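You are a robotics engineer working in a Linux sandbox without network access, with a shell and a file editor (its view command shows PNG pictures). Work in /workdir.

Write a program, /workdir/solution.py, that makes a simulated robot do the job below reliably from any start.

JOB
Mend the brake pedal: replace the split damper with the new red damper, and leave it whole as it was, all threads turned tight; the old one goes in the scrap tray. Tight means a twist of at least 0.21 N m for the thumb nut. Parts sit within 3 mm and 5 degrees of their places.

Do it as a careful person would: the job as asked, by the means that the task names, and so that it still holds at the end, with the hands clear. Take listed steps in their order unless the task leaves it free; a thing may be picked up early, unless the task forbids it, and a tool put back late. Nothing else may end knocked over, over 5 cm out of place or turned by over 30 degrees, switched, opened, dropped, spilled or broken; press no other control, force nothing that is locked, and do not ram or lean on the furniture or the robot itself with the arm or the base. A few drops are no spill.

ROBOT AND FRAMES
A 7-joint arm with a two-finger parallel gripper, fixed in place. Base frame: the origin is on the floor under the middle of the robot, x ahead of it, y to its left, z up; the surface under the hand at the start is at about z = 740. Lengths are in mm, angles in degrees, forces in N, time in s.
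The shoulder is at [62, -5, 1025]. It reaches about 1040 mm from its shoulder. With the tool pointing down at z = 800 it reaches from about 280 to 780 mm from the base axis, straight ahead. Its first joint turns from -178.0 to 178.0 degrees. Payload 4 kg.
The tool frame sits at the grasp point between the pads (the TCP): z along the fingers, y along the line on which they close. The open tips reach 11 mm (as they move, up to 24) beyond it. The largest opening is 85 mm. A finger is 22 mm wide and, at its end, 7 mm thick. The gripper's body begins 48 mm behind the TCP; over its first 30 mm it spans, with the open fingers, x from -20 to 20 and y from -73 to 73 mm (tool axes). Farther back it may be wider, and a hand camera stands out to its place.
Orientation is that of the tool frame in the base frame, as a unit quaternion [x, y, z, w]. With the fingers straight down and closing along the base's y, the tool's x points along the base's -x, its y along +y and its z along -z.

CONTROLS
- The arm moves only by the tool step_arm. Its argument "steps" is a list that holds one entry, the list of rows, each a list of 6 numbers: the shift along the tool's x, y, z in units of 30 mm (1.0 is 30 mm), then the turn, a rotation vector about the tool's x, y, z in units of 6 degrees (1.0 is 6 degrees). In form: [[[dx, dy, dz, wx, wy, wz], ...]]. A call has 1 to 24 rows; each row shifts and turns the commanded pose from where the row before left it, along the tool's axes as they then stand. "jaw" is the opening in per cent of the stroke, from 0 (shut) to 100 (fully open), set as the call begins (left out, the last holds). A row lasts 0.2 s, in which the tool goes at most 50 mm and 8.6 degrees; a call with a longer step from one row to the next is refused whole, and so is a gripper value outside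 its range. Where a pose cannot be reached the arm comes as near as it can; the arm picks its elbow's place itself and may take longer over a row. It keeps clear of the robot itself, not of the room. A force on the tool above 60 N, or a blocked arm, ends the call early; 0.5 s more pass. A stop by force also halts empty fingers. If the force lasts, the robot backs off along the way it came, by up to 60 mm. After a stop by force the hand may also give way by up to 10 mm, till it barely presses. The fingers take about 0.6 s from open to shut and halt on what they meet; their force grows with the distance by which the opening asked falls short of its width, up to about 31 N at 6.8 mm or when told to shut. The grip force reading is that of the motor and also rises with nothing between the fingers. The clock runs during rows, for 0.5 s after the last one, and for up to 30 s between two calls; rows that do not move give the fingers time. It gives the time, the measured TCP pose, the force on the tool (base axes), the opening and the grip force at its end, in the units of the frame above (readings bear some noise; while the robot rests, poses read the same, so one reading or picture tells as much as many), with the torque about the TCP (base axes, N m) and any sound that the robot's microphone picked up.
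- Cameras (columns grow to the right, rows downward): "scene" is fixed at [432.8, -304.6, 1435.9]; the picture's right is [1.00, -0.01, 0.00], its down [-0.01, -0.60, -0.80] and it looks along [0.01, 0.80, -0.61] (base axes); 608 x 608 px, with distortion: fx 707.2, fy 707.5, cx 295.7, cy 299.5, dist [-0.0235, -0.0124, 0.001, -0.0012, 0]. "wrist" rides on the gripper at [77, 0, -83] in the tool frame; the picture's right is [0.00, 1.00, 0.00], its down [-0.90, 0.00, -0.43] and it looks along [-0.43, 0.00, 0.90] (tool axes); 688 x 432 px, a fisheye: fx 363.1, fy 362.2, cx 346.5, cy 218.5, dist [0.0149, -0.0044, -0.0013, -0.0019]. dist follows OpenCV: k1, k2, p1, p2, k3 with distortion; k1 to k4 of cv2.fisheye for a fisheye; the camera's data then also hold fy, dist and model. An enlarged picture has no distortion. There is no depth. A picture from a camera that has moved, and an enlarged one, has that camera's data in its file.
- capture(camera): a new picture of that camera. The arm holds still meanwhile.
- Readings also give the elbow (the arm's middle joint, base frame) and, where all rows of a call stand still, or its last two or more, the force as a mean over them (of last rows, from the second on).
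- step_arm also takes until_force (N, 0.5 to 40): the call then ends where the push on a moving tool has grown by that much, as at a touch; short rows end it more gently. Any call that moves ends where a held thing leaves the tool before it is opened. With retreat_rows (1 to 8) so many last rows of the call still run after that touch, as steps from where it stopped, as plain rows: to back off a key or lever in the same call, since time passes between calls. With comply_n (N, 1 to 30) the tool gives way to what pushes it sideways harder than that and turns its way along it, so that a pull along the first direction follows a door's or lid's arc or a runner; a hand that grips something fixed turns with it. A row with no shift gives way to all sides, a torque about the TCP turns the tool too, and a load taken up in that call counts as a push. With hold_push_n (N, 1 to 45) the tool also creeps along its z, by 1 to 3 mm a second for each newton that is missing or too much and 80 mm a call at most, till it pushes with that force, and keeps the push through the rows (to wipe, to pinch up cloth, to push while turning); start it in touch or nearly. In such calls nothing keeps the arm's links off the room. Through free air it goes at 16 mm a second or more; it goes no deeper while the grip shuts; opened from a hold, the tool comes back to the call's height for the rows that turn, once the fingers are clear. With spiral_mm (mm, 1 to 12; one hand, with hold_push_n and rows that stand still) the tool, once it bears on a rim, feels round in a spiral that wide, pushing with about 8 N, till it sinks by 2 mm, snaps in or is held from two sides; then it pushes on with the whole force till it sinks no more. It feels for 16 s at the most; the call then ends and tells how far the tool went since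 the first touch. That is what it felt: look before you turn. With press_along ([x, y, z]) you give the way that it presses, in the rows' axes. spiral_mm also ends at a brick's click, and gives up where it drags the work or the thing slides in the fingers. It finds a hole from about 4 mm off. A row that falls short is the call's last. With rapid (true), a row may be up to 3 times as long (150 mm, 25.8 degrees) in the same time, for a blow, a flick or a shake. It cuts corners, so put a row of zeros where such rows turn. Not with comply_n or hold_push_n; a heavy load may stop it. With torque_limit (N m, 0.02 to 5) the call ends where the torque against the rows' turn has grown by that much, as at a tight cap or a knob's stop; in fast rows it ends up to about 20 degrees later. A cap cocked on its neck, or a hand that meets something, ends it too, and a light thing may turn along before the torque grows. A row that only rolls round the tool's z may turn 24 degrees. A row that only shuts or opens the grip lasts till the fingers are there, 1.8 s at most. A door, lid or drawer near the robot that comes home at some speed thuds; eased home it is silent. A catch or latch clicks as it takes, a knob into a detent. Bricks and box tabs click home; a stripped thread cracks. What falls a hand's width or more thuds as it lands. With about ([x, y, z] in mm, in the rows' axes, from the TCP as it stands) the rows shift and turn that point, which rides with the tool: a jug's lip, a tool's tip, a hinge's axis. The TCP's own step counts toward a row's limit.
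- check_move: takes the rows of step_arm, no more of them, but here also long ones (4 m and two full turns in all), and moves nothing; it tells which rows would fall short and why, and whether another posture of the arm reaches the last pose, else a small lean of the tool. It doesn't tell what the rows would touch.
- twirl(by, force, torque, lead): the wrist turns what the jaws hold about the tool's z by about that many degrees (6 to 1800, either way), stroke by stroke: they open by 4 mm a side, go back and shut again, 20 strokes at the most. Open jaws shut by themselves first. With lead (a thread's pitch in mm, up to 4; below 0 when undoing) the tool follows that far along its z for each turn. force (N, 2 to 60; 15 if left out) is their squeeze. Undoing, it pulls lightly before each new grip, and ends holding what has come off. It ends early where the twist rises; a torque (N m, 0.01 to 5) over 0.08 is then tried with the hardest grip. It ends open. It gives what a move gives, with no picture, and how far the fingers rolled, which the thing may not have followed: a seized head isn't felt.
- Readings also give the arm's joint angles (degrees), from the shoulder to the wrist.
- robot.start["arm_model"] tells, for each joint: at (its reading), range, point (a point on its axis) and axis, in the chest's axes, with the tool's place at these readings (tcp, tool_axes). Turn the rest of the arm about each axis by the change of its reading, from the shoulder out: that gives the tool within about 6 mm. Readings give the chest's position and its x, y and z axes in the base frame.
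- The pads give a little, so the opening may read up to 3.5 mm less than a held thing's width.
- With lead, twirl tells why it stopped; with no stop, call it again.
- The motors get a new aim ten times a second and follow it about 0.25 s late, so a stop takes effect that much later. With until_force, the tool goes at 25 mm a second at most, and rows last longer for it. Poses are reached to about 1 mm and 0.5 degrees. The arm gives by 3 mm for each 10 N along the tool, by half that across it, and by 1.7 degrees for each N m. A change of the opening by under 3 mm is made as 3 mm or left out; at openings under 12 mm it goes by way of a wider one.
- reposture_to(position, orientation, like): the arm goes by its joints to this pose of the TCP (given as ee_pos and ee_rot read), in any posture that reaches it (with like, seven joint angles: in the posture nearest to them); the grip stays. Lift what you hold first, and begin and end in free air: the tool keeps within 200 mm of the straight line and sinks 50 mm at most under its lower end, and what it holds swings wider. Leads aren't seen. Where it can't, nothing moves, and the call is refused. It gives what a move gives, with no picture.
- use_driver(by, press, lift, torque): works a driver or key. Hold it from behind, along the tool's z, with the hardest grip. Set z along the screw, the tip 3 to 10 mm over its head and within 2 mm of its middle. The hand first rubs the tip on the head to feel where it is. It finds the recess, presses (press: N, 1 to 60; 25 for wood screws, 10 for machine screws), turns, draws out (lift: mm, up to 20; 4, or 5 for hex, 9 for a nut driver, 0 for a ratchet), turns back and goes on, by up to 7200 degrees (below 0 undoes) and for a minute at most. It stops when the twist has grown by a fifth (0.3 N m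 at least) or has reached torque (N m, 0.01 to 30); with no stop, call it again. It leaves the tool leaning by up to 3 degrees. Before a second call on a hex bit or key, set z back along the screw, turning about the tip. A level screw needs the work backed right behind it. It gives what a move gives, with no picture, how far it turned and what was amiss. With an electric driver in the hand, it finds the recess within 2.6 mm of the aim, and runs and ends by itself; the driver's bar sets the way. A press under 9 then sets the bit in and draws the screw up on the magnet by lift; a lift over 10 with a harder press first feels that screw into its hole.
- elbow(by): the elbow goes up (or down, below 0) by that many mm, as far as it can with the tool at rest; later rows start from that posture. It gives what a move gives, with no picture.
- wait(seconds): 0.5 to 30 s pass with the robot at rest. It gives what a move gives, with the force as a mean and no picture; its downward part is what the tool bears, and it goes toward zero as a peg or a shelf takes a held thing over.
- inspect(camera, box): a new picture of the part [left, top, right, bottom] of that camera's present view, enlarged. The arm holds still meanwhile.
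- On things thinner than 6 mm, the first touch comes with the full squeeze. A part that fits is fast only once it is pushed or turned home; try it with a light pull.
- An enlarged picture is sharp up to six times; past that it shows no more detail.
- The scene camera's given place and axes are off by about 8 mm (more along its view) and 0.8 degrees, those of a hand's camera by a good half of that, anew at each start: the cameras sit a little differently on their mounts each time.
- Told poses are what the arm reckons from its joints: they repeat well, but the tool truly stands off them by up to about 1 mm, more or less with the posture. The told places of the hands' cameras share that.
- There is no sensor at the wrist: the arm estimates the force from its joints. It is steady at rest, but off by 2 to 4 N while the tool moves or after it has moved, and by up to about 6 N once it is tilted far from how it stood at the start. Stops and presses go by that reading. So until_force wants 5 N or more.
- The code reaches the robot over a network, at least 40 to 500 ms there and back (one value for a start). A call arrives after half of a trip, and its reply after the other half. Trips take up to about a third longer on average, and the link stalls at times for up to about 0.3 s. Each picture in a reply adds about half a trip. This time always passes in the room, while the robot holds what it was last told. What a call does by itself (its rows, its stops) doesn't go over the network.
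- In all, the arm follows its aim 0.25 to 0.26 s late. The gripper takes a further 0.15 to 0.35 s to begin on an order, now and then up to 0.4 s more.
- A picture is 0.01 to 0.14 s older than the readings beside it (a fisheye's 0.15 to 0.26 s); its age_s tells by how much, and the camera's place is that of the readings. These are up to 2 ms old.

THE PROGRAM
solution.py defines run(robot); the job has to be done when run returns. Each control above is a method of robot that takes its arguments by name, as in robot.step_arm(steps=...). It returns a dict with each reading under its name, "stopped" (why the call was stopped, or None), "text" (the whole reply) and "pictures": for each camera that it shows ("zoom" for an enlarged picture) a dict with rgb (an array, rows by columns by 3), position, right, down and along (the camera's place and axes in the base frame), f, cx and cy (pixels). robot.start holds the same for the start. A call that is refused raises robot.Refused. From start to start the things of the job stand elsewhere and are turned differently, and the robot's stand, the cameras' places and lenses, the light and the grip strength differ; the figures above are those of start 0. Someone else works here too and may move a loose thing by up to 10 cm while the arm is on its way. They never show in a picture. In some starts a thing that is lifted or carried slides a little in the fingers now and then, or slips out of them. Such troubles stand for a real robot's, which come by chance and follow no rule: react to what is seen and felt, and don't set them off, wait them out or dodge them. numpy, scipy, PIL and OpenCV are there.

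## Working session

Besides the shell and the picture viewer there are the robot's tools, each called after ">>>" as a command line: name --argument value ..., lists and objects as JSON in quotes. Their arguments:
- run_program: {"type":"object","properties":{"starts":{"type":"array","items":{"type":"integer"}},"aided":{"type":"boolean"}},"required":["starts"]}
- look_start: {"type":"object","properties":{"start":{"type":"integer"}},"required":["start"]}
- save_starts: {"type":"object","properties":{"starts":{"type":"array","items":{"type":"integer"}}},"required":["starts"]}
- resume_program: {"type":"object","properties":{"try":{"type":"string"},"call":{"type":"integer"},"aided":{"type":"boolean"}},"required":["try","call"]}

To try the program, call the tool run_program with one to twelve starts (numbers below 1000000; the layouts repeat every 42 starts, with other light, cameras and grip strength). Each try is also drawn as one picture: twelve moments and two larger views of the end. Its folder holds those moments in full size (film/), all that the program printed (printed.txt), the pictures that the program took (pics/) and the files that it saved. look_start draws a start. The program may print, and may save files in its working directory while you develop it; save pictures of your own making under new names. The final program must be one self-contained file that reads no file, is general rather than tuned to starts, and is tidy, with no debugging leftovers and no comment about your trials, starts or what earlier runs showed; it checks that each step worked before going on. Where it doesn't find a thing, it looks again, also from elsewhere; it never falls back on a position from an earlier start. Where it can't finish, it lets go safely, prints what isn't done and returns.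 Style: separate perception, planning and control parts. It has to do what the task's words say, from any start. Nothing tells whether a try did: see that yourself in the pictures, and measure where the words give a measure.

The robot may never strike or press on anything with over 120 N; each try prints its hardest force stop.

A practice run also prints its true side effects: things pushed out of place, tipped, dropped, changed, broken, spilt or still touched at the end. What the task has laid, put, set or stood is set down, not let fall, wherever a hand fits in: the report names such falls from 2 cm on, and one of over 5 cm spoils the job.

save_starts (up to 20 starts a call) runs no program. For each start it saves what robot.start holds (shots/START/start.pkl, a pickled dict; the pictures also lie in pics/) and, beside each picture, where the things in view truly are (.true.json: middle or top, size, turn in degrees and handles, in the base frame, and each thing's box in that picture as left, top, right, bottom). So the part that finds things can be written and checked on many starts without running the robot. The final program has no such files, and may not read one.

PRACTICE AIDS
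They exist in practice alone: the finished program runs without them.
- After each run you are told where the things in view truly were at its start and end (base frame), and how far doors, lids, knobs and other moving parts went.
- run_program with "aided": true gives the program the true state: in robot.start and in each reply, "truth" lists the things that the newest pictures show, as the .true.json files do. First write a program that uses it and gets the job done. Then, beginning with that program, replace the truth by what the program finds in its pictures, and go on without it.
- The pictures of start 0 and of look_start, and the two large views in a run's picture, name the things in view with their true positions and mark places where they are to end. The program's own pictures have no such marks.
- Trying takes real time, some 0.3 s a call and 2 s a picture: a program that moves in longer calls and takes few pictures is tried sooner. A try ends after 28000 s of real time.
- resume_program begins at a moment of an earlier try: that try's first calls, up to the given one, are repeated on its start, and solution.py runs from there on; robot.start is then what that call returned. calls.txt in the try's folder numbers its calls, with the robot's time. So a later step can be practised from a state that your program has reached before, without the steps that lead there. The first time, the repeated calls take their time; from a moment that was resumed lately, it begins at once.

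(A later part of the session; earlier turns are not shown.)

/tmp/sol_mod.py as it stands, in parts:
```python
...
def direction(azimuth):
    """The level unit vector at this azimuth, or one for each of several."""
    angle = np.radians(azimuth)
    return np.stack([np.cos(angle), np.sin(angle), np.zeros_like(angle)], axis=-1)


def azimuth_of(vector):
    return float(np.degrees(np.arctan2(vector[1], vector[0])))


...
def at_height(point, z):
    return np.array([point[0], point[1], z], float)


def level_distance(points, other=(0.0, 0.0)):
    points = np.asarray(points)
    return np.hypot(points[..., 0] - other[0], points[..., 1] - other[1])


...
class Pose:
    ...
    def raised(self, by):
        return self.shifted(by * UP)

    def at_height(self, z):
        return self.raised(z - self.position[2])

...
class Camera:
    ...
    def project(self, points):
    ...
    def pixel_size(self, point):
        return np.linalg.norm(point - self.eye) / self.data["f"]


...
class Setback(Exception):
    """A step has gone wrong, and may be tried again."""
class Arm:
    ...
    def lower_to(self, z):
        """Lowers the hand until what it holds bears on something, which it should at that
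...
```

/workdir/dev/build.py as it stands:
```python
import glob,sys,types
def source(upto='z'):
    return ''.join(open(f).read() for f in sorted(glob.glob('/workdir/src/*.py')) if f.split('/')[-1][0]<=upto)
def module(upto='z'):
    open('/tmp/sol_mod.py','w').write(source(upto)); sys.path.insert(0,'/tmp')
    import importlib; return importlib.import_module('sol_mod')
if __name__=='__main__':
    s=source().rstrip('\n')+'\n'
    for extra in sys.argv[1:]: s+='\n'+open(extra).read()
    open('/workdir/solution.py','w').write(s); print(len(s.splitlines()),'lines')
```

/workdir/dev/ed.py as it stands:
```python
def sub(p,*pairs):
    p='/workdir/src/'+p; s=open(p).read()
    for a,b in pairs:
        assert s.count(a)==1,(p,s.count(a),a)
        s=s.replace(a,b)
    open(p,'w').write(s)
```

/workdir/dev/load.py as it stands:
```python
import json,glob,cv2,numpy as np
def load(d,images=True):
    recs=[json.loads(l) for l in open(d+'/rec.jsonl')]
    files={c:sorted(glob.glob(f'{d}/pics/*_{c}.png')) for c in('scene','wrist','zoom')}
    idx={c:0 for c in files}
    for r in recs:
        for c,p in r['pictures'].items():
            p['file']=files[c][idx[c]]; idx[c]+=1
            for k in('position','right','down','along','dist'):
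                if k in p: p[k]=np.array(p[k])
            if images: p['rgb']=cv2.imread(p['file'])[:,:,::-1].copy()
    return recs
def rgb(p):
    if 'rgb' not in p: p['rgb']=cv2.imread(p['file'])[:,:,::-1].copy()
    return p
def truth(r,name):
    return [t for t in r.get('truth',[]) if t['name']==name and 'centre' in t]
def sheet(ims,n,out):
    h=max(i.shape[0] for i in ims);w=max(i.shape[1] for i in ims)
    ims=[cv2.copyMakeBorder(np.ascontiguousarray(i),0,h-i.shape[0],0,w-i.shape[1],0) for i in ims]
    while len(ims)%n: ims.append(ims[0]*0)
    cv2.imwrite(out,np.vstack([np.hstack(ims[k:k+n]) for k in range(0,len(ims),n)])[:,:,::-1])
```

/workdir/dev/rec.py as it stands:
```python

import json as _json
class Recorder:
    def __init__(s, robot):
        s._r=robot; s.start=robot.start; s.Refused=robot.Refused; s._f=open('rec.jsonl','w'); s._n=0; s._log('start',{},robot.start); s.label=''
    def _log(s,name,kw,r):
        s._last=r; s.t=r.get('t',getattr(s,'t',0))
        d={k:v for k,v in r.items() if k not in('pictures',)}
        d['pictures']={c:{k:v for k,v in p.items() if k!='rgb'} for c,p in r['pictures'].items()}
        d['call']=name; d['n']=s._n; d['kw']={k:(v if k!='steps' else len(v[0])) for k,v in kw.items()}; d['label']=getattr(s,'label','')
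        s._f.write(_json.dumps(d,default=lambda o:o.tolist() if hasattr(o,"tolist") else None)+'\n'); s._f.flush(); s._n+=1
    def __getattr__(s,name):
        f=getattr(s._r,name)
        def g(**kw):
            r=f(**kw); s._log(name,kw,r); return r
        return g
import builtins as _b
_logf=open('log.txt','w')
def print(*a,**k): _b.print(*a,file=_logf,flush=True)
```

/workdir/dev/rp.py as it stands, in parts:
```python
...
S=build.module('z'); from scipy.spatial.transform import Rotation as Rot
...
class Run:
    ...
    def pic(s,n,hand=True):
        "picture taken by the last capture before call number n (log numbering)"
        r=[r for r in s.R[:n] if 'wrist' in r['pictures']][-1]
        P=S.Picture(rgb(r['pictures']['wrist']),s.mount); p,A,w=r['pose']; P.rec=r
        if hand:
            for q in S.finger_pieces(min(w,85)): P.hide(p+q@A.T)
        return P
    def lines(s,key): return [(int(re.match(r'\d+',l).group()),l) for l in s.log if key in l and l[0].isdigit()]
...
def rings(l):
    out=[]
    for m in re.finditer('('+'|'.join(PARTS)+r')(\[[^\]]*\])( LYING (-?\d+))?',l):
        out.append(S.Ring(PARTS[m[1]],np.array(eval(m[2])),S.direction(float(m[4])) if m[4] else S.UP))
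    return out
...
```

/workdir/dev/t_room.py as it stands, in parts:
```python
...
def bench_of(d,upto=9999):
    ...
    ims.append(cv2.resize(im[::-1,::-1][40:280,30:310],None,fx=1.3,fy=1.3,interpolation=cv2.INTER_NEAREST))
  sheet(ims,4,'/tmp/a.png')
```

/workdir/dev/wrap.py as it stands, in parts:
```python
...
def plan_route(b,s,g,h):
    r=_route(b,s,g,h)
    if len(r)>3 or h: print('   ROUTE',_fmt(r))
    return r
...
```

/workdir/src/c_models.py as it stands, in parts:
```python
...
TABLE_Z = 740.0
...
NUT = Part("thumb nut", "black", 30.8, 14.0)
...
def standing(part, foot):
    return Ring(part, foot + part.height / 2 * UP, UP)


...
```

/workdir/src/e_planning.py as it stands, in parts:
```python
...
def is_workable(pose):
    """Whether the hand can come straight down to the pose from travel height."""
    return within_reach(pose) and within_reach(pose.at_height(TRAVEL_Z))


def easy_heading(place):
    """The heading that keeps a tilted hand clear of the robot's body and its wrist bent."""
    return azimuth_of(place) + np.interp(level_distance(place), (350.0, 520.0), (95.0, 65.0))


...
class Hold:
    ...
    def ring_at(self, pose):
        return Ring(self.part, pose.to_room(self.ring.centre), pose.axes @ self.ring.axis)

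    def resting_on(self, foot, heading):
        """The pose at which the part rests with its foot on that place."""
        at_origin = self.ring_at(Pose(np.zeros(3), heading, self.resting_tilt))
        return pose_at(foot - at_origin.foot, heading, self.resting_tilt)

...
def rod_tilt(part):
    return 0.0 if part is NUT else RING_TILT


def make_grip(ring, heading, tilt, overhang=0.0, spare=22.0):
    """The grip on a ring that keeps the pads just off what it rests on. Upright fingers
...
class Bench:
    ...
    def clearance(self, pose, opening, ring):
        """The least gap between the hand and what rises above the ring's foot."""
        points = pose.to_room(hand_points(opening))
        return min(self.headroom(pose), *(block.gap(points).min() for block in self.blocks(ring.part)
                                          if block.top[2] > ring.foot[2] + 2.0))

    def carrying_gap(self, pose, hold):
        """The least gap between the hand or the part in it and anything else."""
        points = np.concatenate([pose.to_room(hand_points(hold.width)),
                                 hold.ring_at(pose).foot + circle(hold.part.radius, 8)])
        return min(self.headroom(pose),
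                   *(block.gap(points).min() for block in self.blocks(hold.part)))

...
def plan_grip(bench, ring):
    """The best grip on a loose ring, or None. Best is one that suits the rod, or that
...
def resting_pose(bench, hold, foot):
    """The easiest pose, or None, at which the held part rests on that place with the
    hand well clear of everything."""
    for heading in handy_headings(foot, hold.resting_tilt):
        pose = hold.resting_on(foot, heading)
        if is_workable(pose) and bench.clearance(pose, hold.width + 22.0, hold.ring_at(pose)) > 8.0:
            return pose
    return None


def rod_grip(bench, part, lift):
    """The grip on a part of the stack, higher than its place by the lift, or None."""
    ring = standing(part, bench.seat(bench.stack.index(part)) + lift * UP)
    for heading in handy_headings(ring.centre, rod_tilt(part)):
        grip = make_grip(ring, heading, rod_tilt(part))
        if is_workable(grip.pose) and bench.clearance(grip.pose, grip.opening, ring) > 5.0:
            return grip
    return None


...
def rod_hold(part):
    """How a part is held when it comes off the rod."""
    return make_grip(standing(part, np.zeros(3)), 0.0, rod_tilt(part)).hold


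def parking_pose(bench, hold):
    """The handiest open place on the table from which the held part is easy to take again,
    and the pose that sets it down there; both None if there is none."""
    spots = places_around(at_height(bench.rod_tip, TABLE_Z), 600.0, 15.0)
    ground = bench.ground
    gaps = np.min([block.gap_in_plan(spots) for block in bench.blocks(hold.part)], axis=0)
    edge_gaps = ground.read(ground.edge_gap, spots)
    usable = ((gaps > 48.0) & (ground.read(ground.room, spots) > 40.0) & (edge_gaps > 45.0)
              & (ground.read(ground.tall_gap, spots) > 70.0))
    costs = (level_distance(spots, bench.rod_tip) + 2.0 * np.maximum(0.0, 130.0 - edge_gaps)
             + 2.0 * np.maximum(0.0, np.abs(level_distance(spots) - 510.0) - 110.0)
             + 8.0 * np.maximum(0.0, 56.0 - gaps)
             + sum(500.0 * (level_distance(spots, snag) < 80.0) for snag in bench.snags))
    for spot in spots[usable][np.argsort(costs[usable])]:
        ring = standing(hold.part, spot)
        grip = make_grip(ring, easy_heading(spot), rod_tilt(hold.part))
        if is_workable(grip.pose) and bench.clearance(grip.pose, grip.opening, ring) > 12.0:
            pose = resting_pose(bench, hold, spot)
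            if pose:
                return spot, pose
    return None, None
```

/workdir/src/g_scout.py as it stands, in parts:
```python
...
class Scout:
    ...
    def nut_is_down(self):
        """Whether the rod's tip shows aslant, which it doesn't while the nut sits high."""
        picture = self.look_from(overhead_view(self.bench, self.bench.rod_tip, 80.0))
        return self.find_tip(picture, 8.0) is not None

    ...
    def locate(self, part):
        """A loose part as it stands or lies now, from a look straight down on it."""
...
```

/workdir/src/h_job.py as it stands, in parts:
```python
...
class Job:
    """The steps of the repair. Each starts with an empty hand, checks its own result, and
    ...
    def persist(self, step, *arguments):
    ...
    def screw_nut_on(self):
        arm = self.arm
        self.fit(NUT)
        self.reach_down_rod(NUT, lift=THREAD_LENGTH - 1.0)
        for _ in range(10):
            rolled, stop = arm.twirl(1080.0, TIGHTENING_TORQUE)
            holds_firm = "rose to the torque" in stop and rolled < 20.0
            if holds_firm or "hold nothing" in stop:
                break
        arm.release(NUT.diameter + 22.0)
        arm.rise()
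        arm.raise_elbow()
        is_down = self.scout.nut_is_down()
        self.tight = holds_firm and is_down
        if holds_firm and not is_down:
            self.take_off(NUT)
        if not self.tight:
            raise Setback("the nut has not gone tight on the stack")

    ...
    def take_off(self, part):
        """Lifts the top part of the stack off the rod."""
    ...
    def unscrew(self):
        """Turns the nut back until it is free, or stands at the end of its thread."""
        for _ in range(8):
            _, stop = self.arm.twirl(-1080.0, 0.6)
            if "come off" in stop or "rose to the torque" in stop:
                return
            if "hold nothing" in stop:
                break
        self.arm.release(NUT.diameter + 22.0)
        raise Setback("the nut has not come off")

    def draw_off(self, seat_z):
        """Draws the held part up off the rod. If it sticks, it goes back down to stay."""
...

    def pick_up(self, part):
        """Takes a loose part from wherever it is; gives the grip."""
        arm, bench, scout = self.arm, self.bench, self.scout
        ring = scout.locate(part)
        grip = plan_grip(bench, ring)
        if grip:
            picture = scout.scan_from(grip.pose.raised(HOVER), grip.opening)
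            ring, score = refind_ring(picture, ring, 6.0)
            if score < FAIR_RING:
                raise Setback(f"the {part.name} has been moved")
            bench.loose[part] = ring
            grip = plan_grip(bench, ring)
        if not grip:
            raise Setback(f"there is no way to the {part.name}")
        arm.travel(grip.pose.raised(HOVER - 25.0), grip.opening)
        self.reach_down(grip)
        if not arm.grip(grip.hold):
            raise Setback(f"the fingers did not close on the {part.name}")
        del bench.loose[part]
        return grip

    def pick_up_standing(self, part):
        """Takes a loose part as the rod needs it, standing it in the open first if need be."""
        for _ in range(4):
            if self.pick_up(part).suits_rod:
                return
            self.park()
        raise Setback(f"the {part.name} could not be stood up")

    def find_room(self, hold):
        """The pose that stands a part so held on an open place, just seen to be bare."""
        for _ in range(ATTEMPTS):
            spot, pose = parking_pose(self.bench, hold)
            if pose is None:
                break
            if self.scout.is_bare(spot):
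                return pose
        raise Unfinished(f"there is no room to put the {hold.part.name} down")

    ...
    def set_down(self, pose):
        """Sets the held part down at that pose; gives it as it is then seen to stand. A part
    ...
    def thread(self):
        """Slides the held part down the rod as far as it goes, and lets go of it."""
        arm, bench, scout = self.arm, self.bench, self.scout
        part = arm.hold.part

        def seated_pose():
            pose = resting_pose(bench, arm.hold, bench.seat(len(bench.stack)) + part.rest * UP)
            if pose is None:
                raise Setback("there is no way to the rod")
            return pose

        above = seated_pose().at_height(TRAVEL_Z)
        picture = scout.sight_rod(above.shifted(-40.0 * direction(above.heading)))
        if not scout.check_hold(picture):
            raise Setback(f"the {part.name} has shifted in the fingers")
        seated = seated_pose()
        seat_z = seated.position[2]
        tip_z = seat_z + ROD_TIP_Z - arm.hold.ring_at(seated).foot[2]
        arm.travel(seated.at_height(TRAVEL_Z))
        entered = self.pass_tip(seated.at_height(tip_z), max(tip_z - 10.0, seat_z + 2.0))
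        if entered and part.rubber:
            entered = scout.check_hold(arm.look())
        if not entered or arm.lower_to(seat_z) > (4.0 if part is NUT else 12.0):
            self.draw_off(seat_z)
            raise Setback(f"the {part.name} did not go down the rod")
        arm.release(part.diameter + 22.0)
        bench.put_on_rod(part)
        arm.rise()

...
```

>>> run_program --starts '[0,1,2,3,40,41]' --aided true

```text
start 0: the program ran to its end; ended at 2650 s after 279 calls; force stops 0; side effects: none; picture: runs/032_start0/film.png
truly, at the start (base frame, mm): brake pedal middle [370.0, 596.0, 820.0], turned -48.0 degrees; red damper middle [532.0, 275.0, 750.0], turned -37.0 degrees; spacer middle [442.0, 515.0, 810.0], turned -48.0 degrees; yellow damper middle [442.0, 515.0, 825.0], turned -48.0 degrees; spacer middle [442.0, 515.0, 839.0], turned -48.0 degrees; coil spring middle [442.0, 515.0, 860.0], turned -48.0 degrees; brass collar middle [442.0, 515.0, 882.0], turned -48.0 degrees; thumb nut middle [442.0, 515.0, 895.0], turned -48.0 degrees; split damper middle [442.0, 515.0, 796.0], turned -48.0 degrees; scrap tray top [601.0, 213.0, 744.0], turned 107.0 degrees; scrap tray middle [601.0, 213.0, 752.0], turned 107.0 degrees
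truly, at the end (base frame, mm): brake pedal middle [370.0, 595.0, 820.0], turned -48.0 degrees; red damper middle [532.0, 275.0, 750.0], turned -37.0 degrees; spacer middle [441.0, 514.0, 810.0], turned -60.0 degrees; yellow damper middle [441.0, 514.0, 825.0], turned -60.0 degrees; spacer middle [441.0, 514.0, 839.0], turned -60.0 degrees; coil spring middle [441.0, 514.0, 860.0], turned -65.0 degrees; brass collar middle [441.0, 514.0, 882.0], turned -127.0 degrees; thumb nut middle [441.0, 514.0, 895.0], turned -84.0 degrees; split damper middle [441.0, 514.0, 796.0], turned -60.0 degrees; scrap tray top [601.0, 213.0, 744.0], turned 107.0 degrees; leaflet middle [630.0, 610.0, 873.0], turned -52.0 degrees; scrap tray middle [601.0, 213.0, 752.0], turned 107.0 degrees
Trying again: the nut has not gone tight on the stack.
Trying again: the nut has not gone tight on the stack.
Trying again: the nut has not gone tight on the stack.
Trying again: the nut has not gone tight on the stack.
Trying again: the nut has not gone tight on the stack.
Trying again: the nut has not gone tight on the stack.
Trying again: the nut has not gone tight on the stack.
Stopping: a step failed 7 times.
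Not done: the split damper is not in the scrap tray; the red damper is not on the rod; the thumb nut has not been tightened.

start 1: the program ran to its end; ended at 629 s after 125 calls; force stops 0; side effects: none; picture: runs/032_start1/film.png
truly, at the start (base frame, mm): brake pedal middle [183.0, 652.0, 820.0], turned -41.0 degrees; red damper middle [366.0, 240.0, 750.0], turned -56.0 degrees; spacer middle [265.0, 582.0, 810.0], turned -41.0 degrees; yellow damper middle [265.0, 582.0, 825.0], turned -41.0 degrees; spacer middle [265.0, 582.0, 839.0], turned -41.0 degrees; coil spring middle [265.0, 582.0, 860.0], turned -41.0 degrees; brass collar middle [265.0, 582.0, 882.0], turned -41.0 degrees; thumb nut middle [265.0, 582.0, 895.0], turned -41.0 degrees; split damper middle [265.0, 582.0, 796.0], turned -41.0 degrees; scrap tray top [505.0, 361.0, 744.0], turned 81.0 degrees
truly, at the end (base frame, mm): brake pedal middle [183.0, 652.0, 820.0], turned -41.0 degrees; red damper middle [366.0, 240.0, 750.0], turned -56.0 degrees; spacer middle [265.0, 582.0, 810.0], turned -41.0 degrees; yellow damper middle [265.0, 582.0, 825.0], turned -41.0 degrees; spacer middle [265.0, 582.0, 839.0], turned -41.0 degrees; coil spring middle [265.0, 582.0, 860.0], turned -41.0 degrees; brass collar middle [265.0, 582.0, 882.0], turned -41.0 degrees; thumb nut middle [265.0, 582.0, 895.0], turned 26.0 degrees; split damper middle [265.0, 582.0, 796.0], turned -41.0 degrees; scrap tray top [505.0, 361.0, 744.0], turned 81.0 degrees; leaflet middle [582.0, 656.0, 873.0], turned -41.0 degrees; scrap tray middle [505.0, 361.0, 752.0], turned 81.0 degrees
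Trying again: the thumb nut slipped out of the fingers.
Not done: the split damper is not in the scrap tray; the red damper is not on the rod.

start 2: the program ran to its end; ended at 624 s after 125 calls; force stops 0; side effects: none; picture: runs/032_start2/film.png
truly, at the start (base frame, mm): brake pedal middle [492.0, 203.0, 820.0], turned -122.0 degrees; red damper middle [306.0, -13.0, 750.0], turned -100.0 degrees; spacer middle [435.0, 111.0, 810.0], turned -122.0 degrees; yellow damper middle [435.0, 111.0, 825.0], turned -122.0 degrees; spacer middle [435.0, 111.0, 839.0], turned -122.0 degrees; coil spring middle [435.0, 111.0, 860.0], turned -122.0 degrees; brass collar middle [435.0, 111.0, 882.0], turned -122.0 degrees; thumb nut middle [435.0, 111.0, 895.0], turned -122.0 degrees; split damper middle [435.0, 111.0, 796.0], turned -122.0 degrees; scrap tray top [460.0, -116.0, 744.0], turned -132.0 degrees; leaflet middle [796.0, 93.0, 873.0], turned -81.0 degrees
truly, at the end (base frame, mm): brake pedal middle [491.0, 203.0, 820.0], turned -122.0 degrees; red damper middle [306.0, -13.0, 750.0], turned -100.0 degrees; spacer middle [434.0, 111.0, 810.0], turned -122.0 degrees; yellow damper middle [434.0, 111.0, 825.0], turned -122.0 degrees; spacer middle [434.0, 111.0, 839.0], turned -122.0 degrees; coil spring middle [434.0, 111.0, 860.0], turned -122.0 degrees; brass collar middle [434.0, 111.0, 882.0], turned -122.0 degrees; thumb nut middle [434.0, 111.0, 895.0], turned -46.0 degrees; split damper middle [434.0, 111.0, 796.0], turned -122.0 degrees; scrap tray top [460.0, -116.0, 744.0], turned -132.0 degrees; scrap tray middle [460.0, -116.0, 752.0], turned -132.0 degrees; leaflet middle [796.0, 93.0, 873.0], turned -81.0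 degrees
Trying again: the thumb nut slipped out of the fingers.
Not done: the split damper is not in the scrap tray; the red damper is not on the rod.

start 3: the program ran to its end; ended at 381 s after 95 calls; force stops 0; side effects: none; picture: runs/032_start3/film.png
truly, at the start (base frame, mm): brake pedal middle [114.0, 702.0, 820.0], turned -16.0 degrees; red damper middle [337.0, 365.0, 750.0], turned -32.0 degrees; spacer middle [218.0, 672.0, 810.0], turned -16.0 degrees; yellow damper middle [218.0, 672.0, 825.0], turned -16.0 degrees; spacer middle [218.0, 672.0, 839.0], turned -16.0 degrees; coil spring middle [218.0, 672.0, 860.0], turned -16.0 degrees; brass collar middle [218.0, 672.0, 882.0], turned -16.0 degrees; thumb nut middle [218.0, 672.0, 895.0], turned -16.0 degrees; split damper middle [218.0, 672.0, 796.0], turned -16.0 degrees; scrap tray top [402.0, 305.0, 744.0], turned -115.0 degrees
truly, at the end (base frame, mm): brake pedal middle [114.0, 702.0, 820.0], turned -16.0 degrees; red damper middle [337.0, 365.0, 750.0], turned -32.0 degrees; spacer middle [218.0, 672.0, 810.0], turned -16.0 degrees; yellow damper middle [218.0, 672.0, 825.0], turned -16.0 degrees; spacer middle [218.0, 672.0, 839.0], turned -16.0 degrees; coil spring middle [218.0, 672.0, 860.0], turned -16.0 degrees; brass collar middle [218.0, 672.0, 882.0], turned -16.0 degrees; thumb nut middle [220.0, 571.0, 755.0], turned -136.0 degrees; split damper middle [218.0, 672.0, 796.0], turned -16.0 degrees; scrap tray top [402.0, 305.0, 744.0], turned -115.0 degrees; leaflet middle [562.0, 644.0, 873.0], turned -54.0 degrees; scrap tray middle [402.0, 305.0, 752.0], turned -115.0 degrees
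Stopping: there is no way to the thumb nut.
Not done: the split damper is not in the scrap tray; the red damper is not on the rod; the thumb nut is not on the rod; the thumb nut has not been tightened.

start 40: the program ran to its end; ended at 1123 s after 393 calls; force stops 0; side effects: none; picture: runs/032_start40/film.png
truly, at the start (base frame, mm): brake pedal middle [163.0, 700.0, 820.0], turned -39.0 degrees; red damper middle [317.0, 320.0, 750.0], turned -60.0 degrees; spacer middle [247.0, 632.0, 810.0], turned -39.0 degrees; yellow damper middle [247.0, 632.0, 825.0], turned -39.0 degrees; spacer middle [247.0, 632.0, 839.0], turned -39.0 degrees; coil spring middle [247.0, 632.0, 860.0], turned -39.0 degrees; brass collar middle [247.0, 632.0, 882.0], turned -39.0 degrees; thumb nut middle [247.0, 632.0, 895.0], turned -39.0 degrees; split damper middle [247.0, 632.0, 796.0], turned -39.0 degrees; scrap tray top [408.0, 202.0, 744.0], turned 48.0 degrees; scrap tray middle [408.0, 202.0, 752.0], turned 48.0 degrees
truly, at the end (base frame, mm): brake pedal middle [164.0, 700.0, 820.0], turned -39.0 degrees; red damper middle [248.0, 632.0, 796.0], turned -47.0 degrees; spacer middle [247.0, 632.0, 810.0], turned -42.0 degrees; yellow damper middle [248.0, 632.0, 825.0], turned -39.0 degrees; spacer middle [248.0, 632.0, 839.0], turned -43.0 degrees; coil spring middle [247.0, 632.0, 860.0], turned -43.0 degrees; brass collar middle [248.0, 632.0, 882.0], turned -41.0 degrees; thumb nut middle [248.0, 632.0, 895.0], turned -63.0 degrees; split damper middle [405.0, 205.0, 754.0], turned -55.0 degrees; scrap tray top [408.0, 202.0, 744.0], turned 48.0 degrees; scrap tray middle [408.0, 202.0, 752.0], turned 48.0 degrees
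Trying again: the coil spring has been moved.
The brake pedal is mended.

start 41: the program ran to its end; ended at 1181 s after 410 calls; force stops 0; side effects: none; picture: runs/032_start41/film.png
truly, at the start (base frame, mm): brake pedal middle [383.0, 496.0, 820.0], turned -35.0 degrees; red damper middle [550.0, 338.0, 750.0], turned -54.0 degrees; spacer middle [472.0, 434.0, 810.0], turned -35.0 degrees; yellow damper middle [472.0, 434.0, 825.0], turned -35.0 degrees; spacer middle [472.0, 434.0, 839.0], turned -35.0 degrees; coil spring middle [472.0, 434.0, 860.0], turned -35.0 degrees; brass collar middle [472.0, 434.0, 882.0], turned -35.0 degrees; thumb nut middle [472.0, 434.0, 895.0], turned -35.0 degrees; split damper middle [472.0, 434.0, 796.0], turned -35.0 degrees; scrap tray top [672.0, 262.0, 744.0], turned -45.0 degrees; scrap tray middle [672.0, 262.0, 752.0], turned -45.0 degrees
truly, at the end (base frame, mm): brake pedal middle [384.0, 495.0, 820.0], turned -35.0 degrees; red damper middle [473.0, 434.0, 796.0], turned -37.0 degrees; spacer middle [473.0, 434.0, 810.0], turned -36.0 degrees; yellow damper middle [473.0, 434.0, 825.0], turned -36.0 degrees; spacer middle [473.0, 434.0, 839.0], turned -36.0 degrees; coil spring middle [473.0, 434.0, 860.0], turned -37.0 degrees; brass collar middle [473.0, 434.0, 882.0], turned -36.0 degrees; thumb nut middle [472.0, 434.0, 895.0], turned -47.0 degrees; split damper middle [673.0, 263.0, 754.0], turned -73.0 degrees; scrap tray top [672.0, 262.0, 744.0], turned -45.0 degrees
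Trying again: the red damper did not go down the rod.
The brake pedal is mended.
```

```bash
cd /workdir; grep -n "FLIP" runs/032_start[03]/log.txt; grep "twirl\|misfit\|lower_to\|nut_is\|feel_to\|Trying" runs/032_start0/log.txt | sed 's/ q \[.*//' | cut -c1-150 | sed -n 10,42p; echo; n=$(grep -n "did not go down" runs/032_start41/log.txt | cut -d: -f1) && sed -n "$((n-22)),$((n+1))p" runs/032_start41/log.txt | grep -v "ROUTE" | sed 's/| pos/|/; s/ q \[.*//' | cut -c1-160
```

```text
runs/032_start0/log.txt:115:FLIP lying thumb nut[363.1, 439.0, 755.4] LYING 115 -64.8268780536348
runs/032_start0/log.txt:121:FLIP options [np.float64(5.740280967278095)]
runs/032_start0/log.txt:123:FLIP options [np.float64(5.759093559859934)]
runs/032_start3/log.txt:125:FLIP lying thumb nut[218.3, 570.6, 755.4] LYING 134 -45.92773033181746
runs/032_start3/log.txt:131:FLIP options []
83  lower_to 767.74 -> -0.74 | pos [375.2, 424.3, 767.0] w 31.3 gf 31.2 F [-2, 0, 2]
96  feel_to 766.95, 7.00, 5.00 -> False | pos [355.7, 456.0, 767.5] w 53.1 gf 0.1 F [0, 0, 1]
105   feel_to 761.93, 6.00, 1.50 -> True | pos [371.5, 429.5, 766.7] w 31.9 gf 31.1 F [-2, 1, 3]
105  lower_to 765.93 -> 0.77 | pos [371.5, 429.5, 766.7] w 31.9 gf 31.1 F [-2, 1, 3]
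117    feel_to 765.17, 7.00, 5.00 -> False | pos [366.9, 440.2, 764.8] w 52.8 gf 0.0 F [-1, -1, 0]
127    feel_to 922.17, 7.00, 1.50 -> False | pos [441.1, 515.7, 921.9] w 31.9 gf 30.2 F [0, 0, 1]
128     feel_to 916.17, 6.00, 1.50 -> False | pos [441.3, 515.2, 916.7] w 31.9 gf 30.6 F [-1, 1, 1]
128    lower_to 920.17 -> -3.47 | pos [441.3, 515.2, 916.7] w 31.9 gf 30.6 F [-1, 1, 1]
134   misfit thumb nut, 6 -> 3.67 
139  feel_to 919.17, 7.00, 5.00 -> False | pos [441.9, 515.0, 918.6] w 52.8 gf 0.0 F [-1, 0, 0]
140  twirl 1080.00, 0.35 -> (960.00, ) | pos [441.5, 515.0, 919.5] w 47.6 gf 0.0 F [0, 2, 1]
141  twirl 1080.00, 0.35 -> (710.00, ) | pos [441.8, 515.7, 920.2] w 47.6 gf 0.0 F [-1, -2, 0]
142  twirl 1080.00, 0.35 -> (720.00, ) | pos [440.8, 515.8, 919.1] w 47.6 gf 0.0 F [0, 0, 2]
143  twirl 1080.00, 0.35 -> (720.00, ) | pos [440.4, 515.2, 920.1] w 47.6 gf 0.1 F [0, -1, 0]
144  twirl 1080.00, 0.35 -> (720.00, ) | pos [440.3, 515.4, 920.8] w 47.6 gf 0.2 F [-1, 1, 1]
145  twirl 1080.00, 0.35 -> (180.00, the grip shut on nothing) | pos [439.0, 515.9, 925.4] w 0.0 gf 25.0 F [1, 0, 2]
146  twirl 1080.00, 0.35 -> (0.00, the jaws are shut, and hold nothing) | pos [439.0, 516.0, 925.4] w 0.0 gf 24.5 F [1, 0, 1]
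152  nut_is_down  -> True 
Trying again: the nut has not gone tight on the stack.
155   misfit thumb nut, 6 -> 2.67 
160  feel_to 919.17, 7.00, 5.00 -> False | pos [442.4, 515.2, 919.0] w 52.8 gf 0.0 F [0, 0, 1]
161  twirl 1080.00, 0.35 -> (950.00, ) | pos [442.1, 514.4, 919.4] w 47.6 gf 0.0 F [0, -1, 2]
162  twirl 1080.00, 0.35 -> (720.00, ) | pos [441.6, 514.5, 920.2] w 47.6 gf 0.1 F [-1, 1, 0]
163  twirl 1080.00, 0.35 -> (720.00, ) | pos [440.8, 514.4, 921.5] w 47.3 gf 0.1 F [-1, -1, 0]
164  twirl 1080.00, 0.35 -> (180.00, the grip shut on nothing) | pos [439.7, 516.2, 925.3] w 0.0 gf 25.0 F [-1, 0, 1]
165  twirl 1080.00, 0.35 -> (0.00, the jaws are shut, and hold nothing) | pos [439.7, 516.2, 925.3] w 0.0 gf 24.8 F [-1, 0, 0]
171  nut_is_down  -> True 
Trying again: the nut has not gone tight on the stack.
178   misfit thumb nut, 6 -> 3.09 
183  feel_to 919.17, 7.00, 5.00 -> False | pos [442.2, 514.4, 918.9] w 52.5 gf 0.0 F [-1, 1, 2]
184  twirl 1080.00, 0.35 -> (950.00, ) | pos [441.8, 515.0, 919.1] w 47.6 gf 0.1 F [0, -1, -1]
185  twirl 1080.00, 0.35 -> (720.00, ) | pos [440.6, 514.9, 919.0] w 47.6 gf 0.0 F [-1, 1, 2]
186  twirl 1080.00, 0.35 -> (720.00, ) | pos [440.6, 515.0, 919.5] w 47.6 gf 0.0 F [-2, 0, 2]

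190   travel P[551.3, 327.7, 812.8] sw65 t40, 49.50 -> None | [551.8, 327.5, 812.7] w 49.2 gf 0.0 F [1, -1, 0]
191   feel_to 767.77, 7.00, 5.00 -> False | [551.5, 327.3, 767.7] w 49.2 gf 0.0 F [2, -2, 0]
193   grip  -> True | [551.6, 327.3, 768.0] w 26.8 gf 4.5 F [2, -2, 0]
193 > thread  t=599
193  > sight_rod  t=599
195    travel P[487.8, 386.0, 950.0] sw69 t40, None -> None | [487.9, 385.1, 950.8] w 26.8 gf 4.7 F [2, -3, -1]
197    find_rod_tip  -> [473.11, 433.26, 901.0] 
197    find_held  -> (red damper[485.4, 394.8, 933.0], 0.81) 
197    trim_mount red damper[485.4, 394.8, 933.0] -> None 
197   check_hold  -> True 
198   travel P[476.1, 423.7, 950.0] sw65 t40 -> None | [476.5, 423.8, 949.8] w 26.8 gf 4.7 F [2, -2, 0]
200   feel_to 918.77, 7.00, 1.50 -> False | [476.3, 424.1, 918.9] w 27.1 gf 5.2 F [1, -3, 0]
201    find_held  -> (red damper[473.1, 433.7, 901.1], 0.79) 
201    trim_mount red damper[473.1, 433.7, 901.1] -> None 
201   check_hold  -> True 
202    feel_to 828.77, 8.00, 5.00 -> True | [476.0, 424.3, 915.4] w 27.1 gf 8.1 F [1, -1, -1]
203    feel_to 809.77, 6.00, 1.50 -> True | [475.9, 424.5, 914.8] w 27.1 gf 8.2 F [1, -1, -1]
204    feel_to 809.77, 9.00, 1.50 -> True | [476.0, 424.4, 914.7] w 27.1 gf 8.4 F [1, -1, 0]
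204   lower_to 813.77 -> 100.93 | [476.0, 424.4, 914.7] w 27.1 gf 8.4 F [1, -1, 0]
205   feel_to 950.00, 9.00, 5.00 -> False | [476.1, 423.7, 950.6] w 27.1 gf 8.2 F [1, -1, -2]
Trying again: the red damper did not go down the rod.
205> find_room  t=621
```

```bash
cd /workdir && python - <<'E'
import sys; sys.path.insert(0,'dev')
from rp import *
rows=[]
R=Run('032_start0')
for n,l in R.lines('find ')+R.lines('find_held'):
    rs=[r for r in rings(l.split('->')[-1]) if r.part is S.NUT]
    if rs and n>40 and (not rows or rows[-1][0]!=n):
        P=R.pic(n); im=P.camera.data['rgb']; u,v=P.camera.project(rs[0].centre); sz=int(48/P.camera.pixel_size(rs[0].centre))
        c=cv2.resize(cv2.getRectSubPix(im,(sz,sz),(float(u),float(v))),(220,220),interpolation=cv2.INTER_CUBIC); c=np.uint8(255*(c/255.)**.65)
        cv2.putText(c,str(n),(2,12),0,.45,(255,255,0),1); rows.append((n,c))
rows=[c for n,c in sorted(rows,key=lambda x:x[0])][:12]
while len(rows)%6: rows.append(rows[0]*0)
cv2.imwrite('/tmp/a.png',cv2.cvtColor(np.vstack([np.hstack(rows[i:i+6]) for i in range(0,len(rows),6)]),cv2.COLOR_RGB2BGR))
E
```

```text
(no output)
```

View /tmp/a.png

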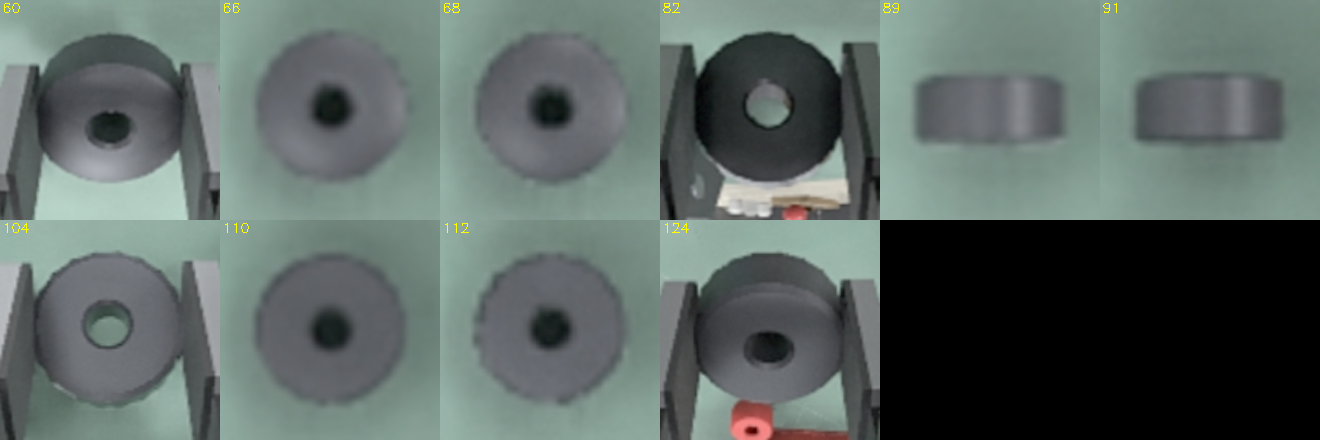

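```bash
cd /workdir && grep -h "lower_to 92[0-9]" runs/02[4679]*/log.txt runs/03*/log.txt | awk '{print $5}' | sort -n | tr '\n' ' '; python - <<'E'
import sys; sys.path.insert(0,'dev')
from ed import sub
sub('e_planning.py',("""def parking_pose(bench, hold):
    \"\"\"The handiest open place on the table from which the held part is easy to take again,
    and the pose that sets it down there; both None if there is none.\"\"\"
""","""def easy_grip(bench, ring, margin):
    \"\"\"The handiest grip that suits the rod, if it keeps that margin; else None.\"\"\"
    grip = make_grip(ring, easy_heading(ring.centre), rod_tilt(ring.part))
    return grip if bench.admits(grip.pose, grip.opening, ring, margin) else None


def tipping_grip(bench, ring, margin=1.0):
    \"\"\"The grip with which a ring is tipped forward by a quarter turn where it is, always
    the same way round the robot; None if it does not keep that margin.\"\"\"
    heading = azimuth_of(ring.centre) + 90.0
    if not ring.upright:
        heading = azimuth_of(ring.axis * np.sign(ring.axis @ direction(heading)))
    grip = make_grip(ring, heading, 50.0)
    hold = replace(grip.hold, resting_tilt=-40.0)
    if all(bench.admits(pose, grip.opening, ring, margin)
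           for pose in (grip.pose, hold.resting_on(ring.foot, heading))):
        return replace(grip, hold=hold)
    return None


def parking_pose(bench, hold, next_grip):
    \"\"\"The handiest open place on the table that leaves ample room for the next grip on the
    held part, and the pose that sets it down there; both None if there is none.\"\"\"
"""),
("""        ring = standing(hold.part, spot)
        grip = make_grip(ring, easy_heading(spot), rod_tilt(hold.part))
        if is_workable(grip.pose) and bench.clearance(grip.pose, grip.opening, ring) > 12.0:
            pose = resting_pose""","""        if next_grip(bench, standing(hold.part, spot), 12.0):
            pose = resting_pose"""),
("""    def carrying_gap(self, pose, hold):""","""    def admits(self, pose, opening, ring, margin):
        \"\"\"Whether the hand can come down to that pose at the ring and keep the margin.\"\"\"
        return is_workable(pose) and self.clearance(pose, opening, ring) > margin

    def carrying_gap(self, pose, hold):"""),
("        if is_workable(pose) and bench.clearance(pose, hold.width + 22.0, hold.ring_at(pose)) > 8.0:","        if bench.admits(pose, hold.width + 22.0, hold.ring_at(pose), 8.0):"),
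("        if is_workable(grip.pose) and bench.clearance(grip.pose, grip.opening, ring) > 5.0:","        if bench.admits(grip.pose, grip.opening, ring, 5.0):"))
sub('h_job.py',("""    def pick_up(self, part):
        \"\"\"Takes a loose part from wherever it is; gives the grip.\"\"\"
        arm, bench, scout = self.arm, self.bench, self.scout
        ring = scout.locate(part)
        grip = plan_grip(bench, ring)
""","""    def pick_up(self, part, choose_grip=plan_grip):
        \"\"\"Takes a loose part from wherever it is; gives the grip.\"\"\"
        arm, bench, scout = self.arm, self.bench, self.scout
        ring = scout.locate(part)
        grip = choose_grip(bench, ring)
"""),
("""            bench.loose[part] = ring
            grip = plan_grip(bench, ring)
""","""            bench.loose[part] = ring
            grip = choose_grip(bench, ring)
"""),
("""    def find_room(self, hold):""","""    def turn_over(self):
        \"\"\"Stands the held part on the table the other way up, by two quarter turns.\"\"\"
        part = self.arm.hold.part
        self.set_down(self.find_room(self.arm.hold, tipping_grip))
        for _ in range(2):
            grip = self.pick_up(part, tipping_grip)
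            foot = at_height(grip.hold.ring_at(grip.pose).centre, TABLE_Z)
            self.set_down(grip.hold.resting_on(foot, grip.pose.heading))

    def find_room(self, hold, next_grip=easy_grip):"""),
("parking_pose(self.bench, hold)","parking_pose(self.bench, hold, next_grip)"),
("""        if not entered or arm.lower_to(seat_z) > (4.0 if part is NUT else 12.0):
            self.draw_off(seat_z)
            raise Setback(f"the {part.name} did not go down the rod")
""","""        shortfall = arm.lower_to(seat_z) if entered else np.inf
        if shortfall > (4.0 if part is NUT else 12.0):
            self.draw_off(seat_z)
            raise Setback(f"the {part.name} did not go down the rod")
        if part is NUT and shortfall < -2.7:
            self.draw_off(seat_z)
            self.turn_over()
            raise Setback("the thumb nut slid past its thread, as it does upside down")
"""),
("""        is_down = self.scout.nut_is_down()
        self.tight = holds_firm and is_down
        if holds_firm and not is_down:
            self.take_off(NUT)
        if not self.tight:
            raise Setback""","""        self.tight = holds_firm and self.scout.nut_is_down()
        if not self.tight:
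            self.take_off(NUT)
            raise Setback"""),
("""            if holds_firm or "hold nothing" in stop:""","""            if holds_firm or "nothing" in stop:"""),
("""            if "hold nothing" in stop:""","""            if "nothing" in stop:"""))
E
cat > dev/nut.py <<'E'
# ---- development only: nut turned over before it is screwed on again
def _mend(self):
    self.persist(self.scout.survey)
    self.persist(self.put_aside,NUT)
    def flip():
        self.pick_up_standing(NUT); self.turn_over(); print('FLIPPED')
    self.persist(flip)
    self.persist(self.screw_nut_on)
Job.mend=_mend
E
python dev/build.py dev/rec.py dev/wrap.py dev/nut.py && python -c "import solution"; cat dev/t_room.py
```

```text
-3.47 -0.97 -0.57 -0.37 -0.27 -0.17 -0.17 -0.07 -0.07 -0.07 0.03 0.03 0.03 0.13 0.13 0.13 0.23 0.23 0.23 0.33 0.33 0.33 0.43 0.43 0.43 0.43 0.43 0.53 0.53 0.53 0.53 0.53 0.63 0.63 0.73 0.83 0.83 0.93 2007 lines
from rp import *
from sol_mod import *
def bench_of(d,upto=9999):
    R=Run(d); B=S.Bench()
    pl=lambda l:(lambda m:S.Placement(np.array([*eval(m[1]),0.]),float(m[2])))(re.search(r'Pl(\[.*?\]) (-?[\d.]+)',l))
    sc=lambda l:float(re.search(r'([\d.]+)\) *$',l)[1])
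    B.pedal=pl(max([l for n,l in R.lines('find_pedal') if 'Pl' in l],key=sc)); B.tray=pl([l for n,l in R.lines('find_tray') if 'Pl' in l and sc(l)>.68][-1])
    n0=R.lines('> put_aside')[0][0]
    for r in R.R[1:upto]:
        if 'wrist' in r['pictures'] and r['n']<n0: B.ground.add(R.pic(r['n']+1))
    B.ground.digest(B.fixed_blocks()); B.stack=[]
    B.loose[S.RED_DAMPER]=rings([l for n,l in R.lines('find red damper') if n<=n0][-1].split('->')[1])[0]
    return B
if __name__=='__main__':
  ims=[]
  for d in sys.argv[1:]:
    B=bench_of(d); G=B.ground; im=np.zeros(G.room.shape+(3,),np.uint8); im[G.edge_gap>0]=(90,90,90); im[G.room>0]=(60,140,80); im[G.tall_gap==0]=(255,255,255)
    for b in B.blocks(None): im[b.gap_in_plan(G.points)<0]=(0,0,200)
    k=0; t=time.time(); ds=[]
    for p in [S.NUT,*S.UPPER_RINGS[::-1],S.SPLIT_DAMPER]+[S.Part('x','red',27.5,20.) for _ in range(3)]:
        sp,_=S.parking_pose(B,S.rod_hold(p))
        if sp is None: break
        k+=1; ds.append(int(S.level_distance(sp,B.rod_tip))); B.loose[p]=S.standing(p,sp); im[B.loose[p].block().gap_in_plan(G.points)<0]=(255,255,0)
    print(d,k,ds,'%.0fs'%(time.time()-t),[getattr(S.plan_grip(B,r),'suits_rod',None) for r in B.loose.values()].count(True))
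    im[B.loose[S.RED_DAMPER].block().gap_in_plan(G.points)<0]=(255,0,0); im[238:243,238:243]=255
    ims.append(cv2.resize(im[::-1,::-1][40:280,30:310],None,fx=1.3,fy=1.3,interpolation=cv2.INTER_NEAREST))
  sheet(ims,4,'/tmp/a.png')
```

```bash
cd /workdir && sed -i 's/shortfall < -2.7/shortfall < -2.5/' src/h_job.py && sed -i 's/S.rod_hold(p))/S.rod_hold(p),S.easy_grip)/' dev/t_room.py && cat > dev/t_tip.py <<'E'
from t_room import *
for d in sys.argv[1:]:
    B=bench_of(d); B.stack=[S.RED_DAMPER,*S.UPPER_RINGS]; B.loose={}
    t=time.time(); sp,pose=S.parking_pose(B,S.rod_hold(S.NUT),S.tipping_grip)
    if sp is None: print(d,'NONE'); continue
    g=S.tipping_grip(B,S.standing(S.NUT,sp)); p2=g.hold.resting_on(sp,g.pose.heading); lying=g.hold.ring_at(p2)
    g2=S.tipping_grip(B,lying); 
    print(d,sp,int(S.level_distance(sp)),int(S.azimuth_of(sp)),'%.1fs'%(time.time()-t),lying.upright,g2 is not None,len(S.plan_route(B,g.pose,p2.raised(20),g.hold)))
E
cd dev && python t_tip.py $(ls -d ../runs/031_start* | sed 's/..\/runs\///' | sed 's/^/\/workdir\/runs\//') 2>&1 | tail -14; cd .. && python dev/build.py dev/rec.py dev/wrap.py dev/nut.py
```

```text
/workdir/runs/031_start12 [554.3 132.4 740. ] 569 13 1.3s False True 3
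/workdir/runs/031_start23 [432.3 410.6 740. ] 596 43 0.2s False True 3
/workdir/runs/031_start26 [156.7 371.4 740. ] 403 67 0.4s False True 3
/workdir/runs/031_start27 [209.4 465.3 740. ] 510 65 0.2s False True 3
/workdir/runs/031_start28 [187.1 510.2 740. ] 543 69 0.0s False True 3
/workdir/runs/031_start32 [409.8 405.4 740. ] 576 44 0.4s False True 3
/workdir/runs/031_start33 [159.4 543.9 740. ] 566 73 0.1s False True 3
/workdir/runs/031_start34 [313.4 439.2 740. ] 539 54 0.1s False True 3
/workdir/runs/031_start35 [314.6 476.3 740. ] 570 56 0.2s False True 3
/workdir/runs/031_start36 [336.8 355.6 740. ] 489 46 0.1s False True 3
/workdir/runs/031_start39 [206.6 437.1 740. ] 483 64 0.1s False True 3
/workdir/runs/031_start40 [217.6 524.5 740. ] 567 67 0.0s False True 3
2007 lines
```

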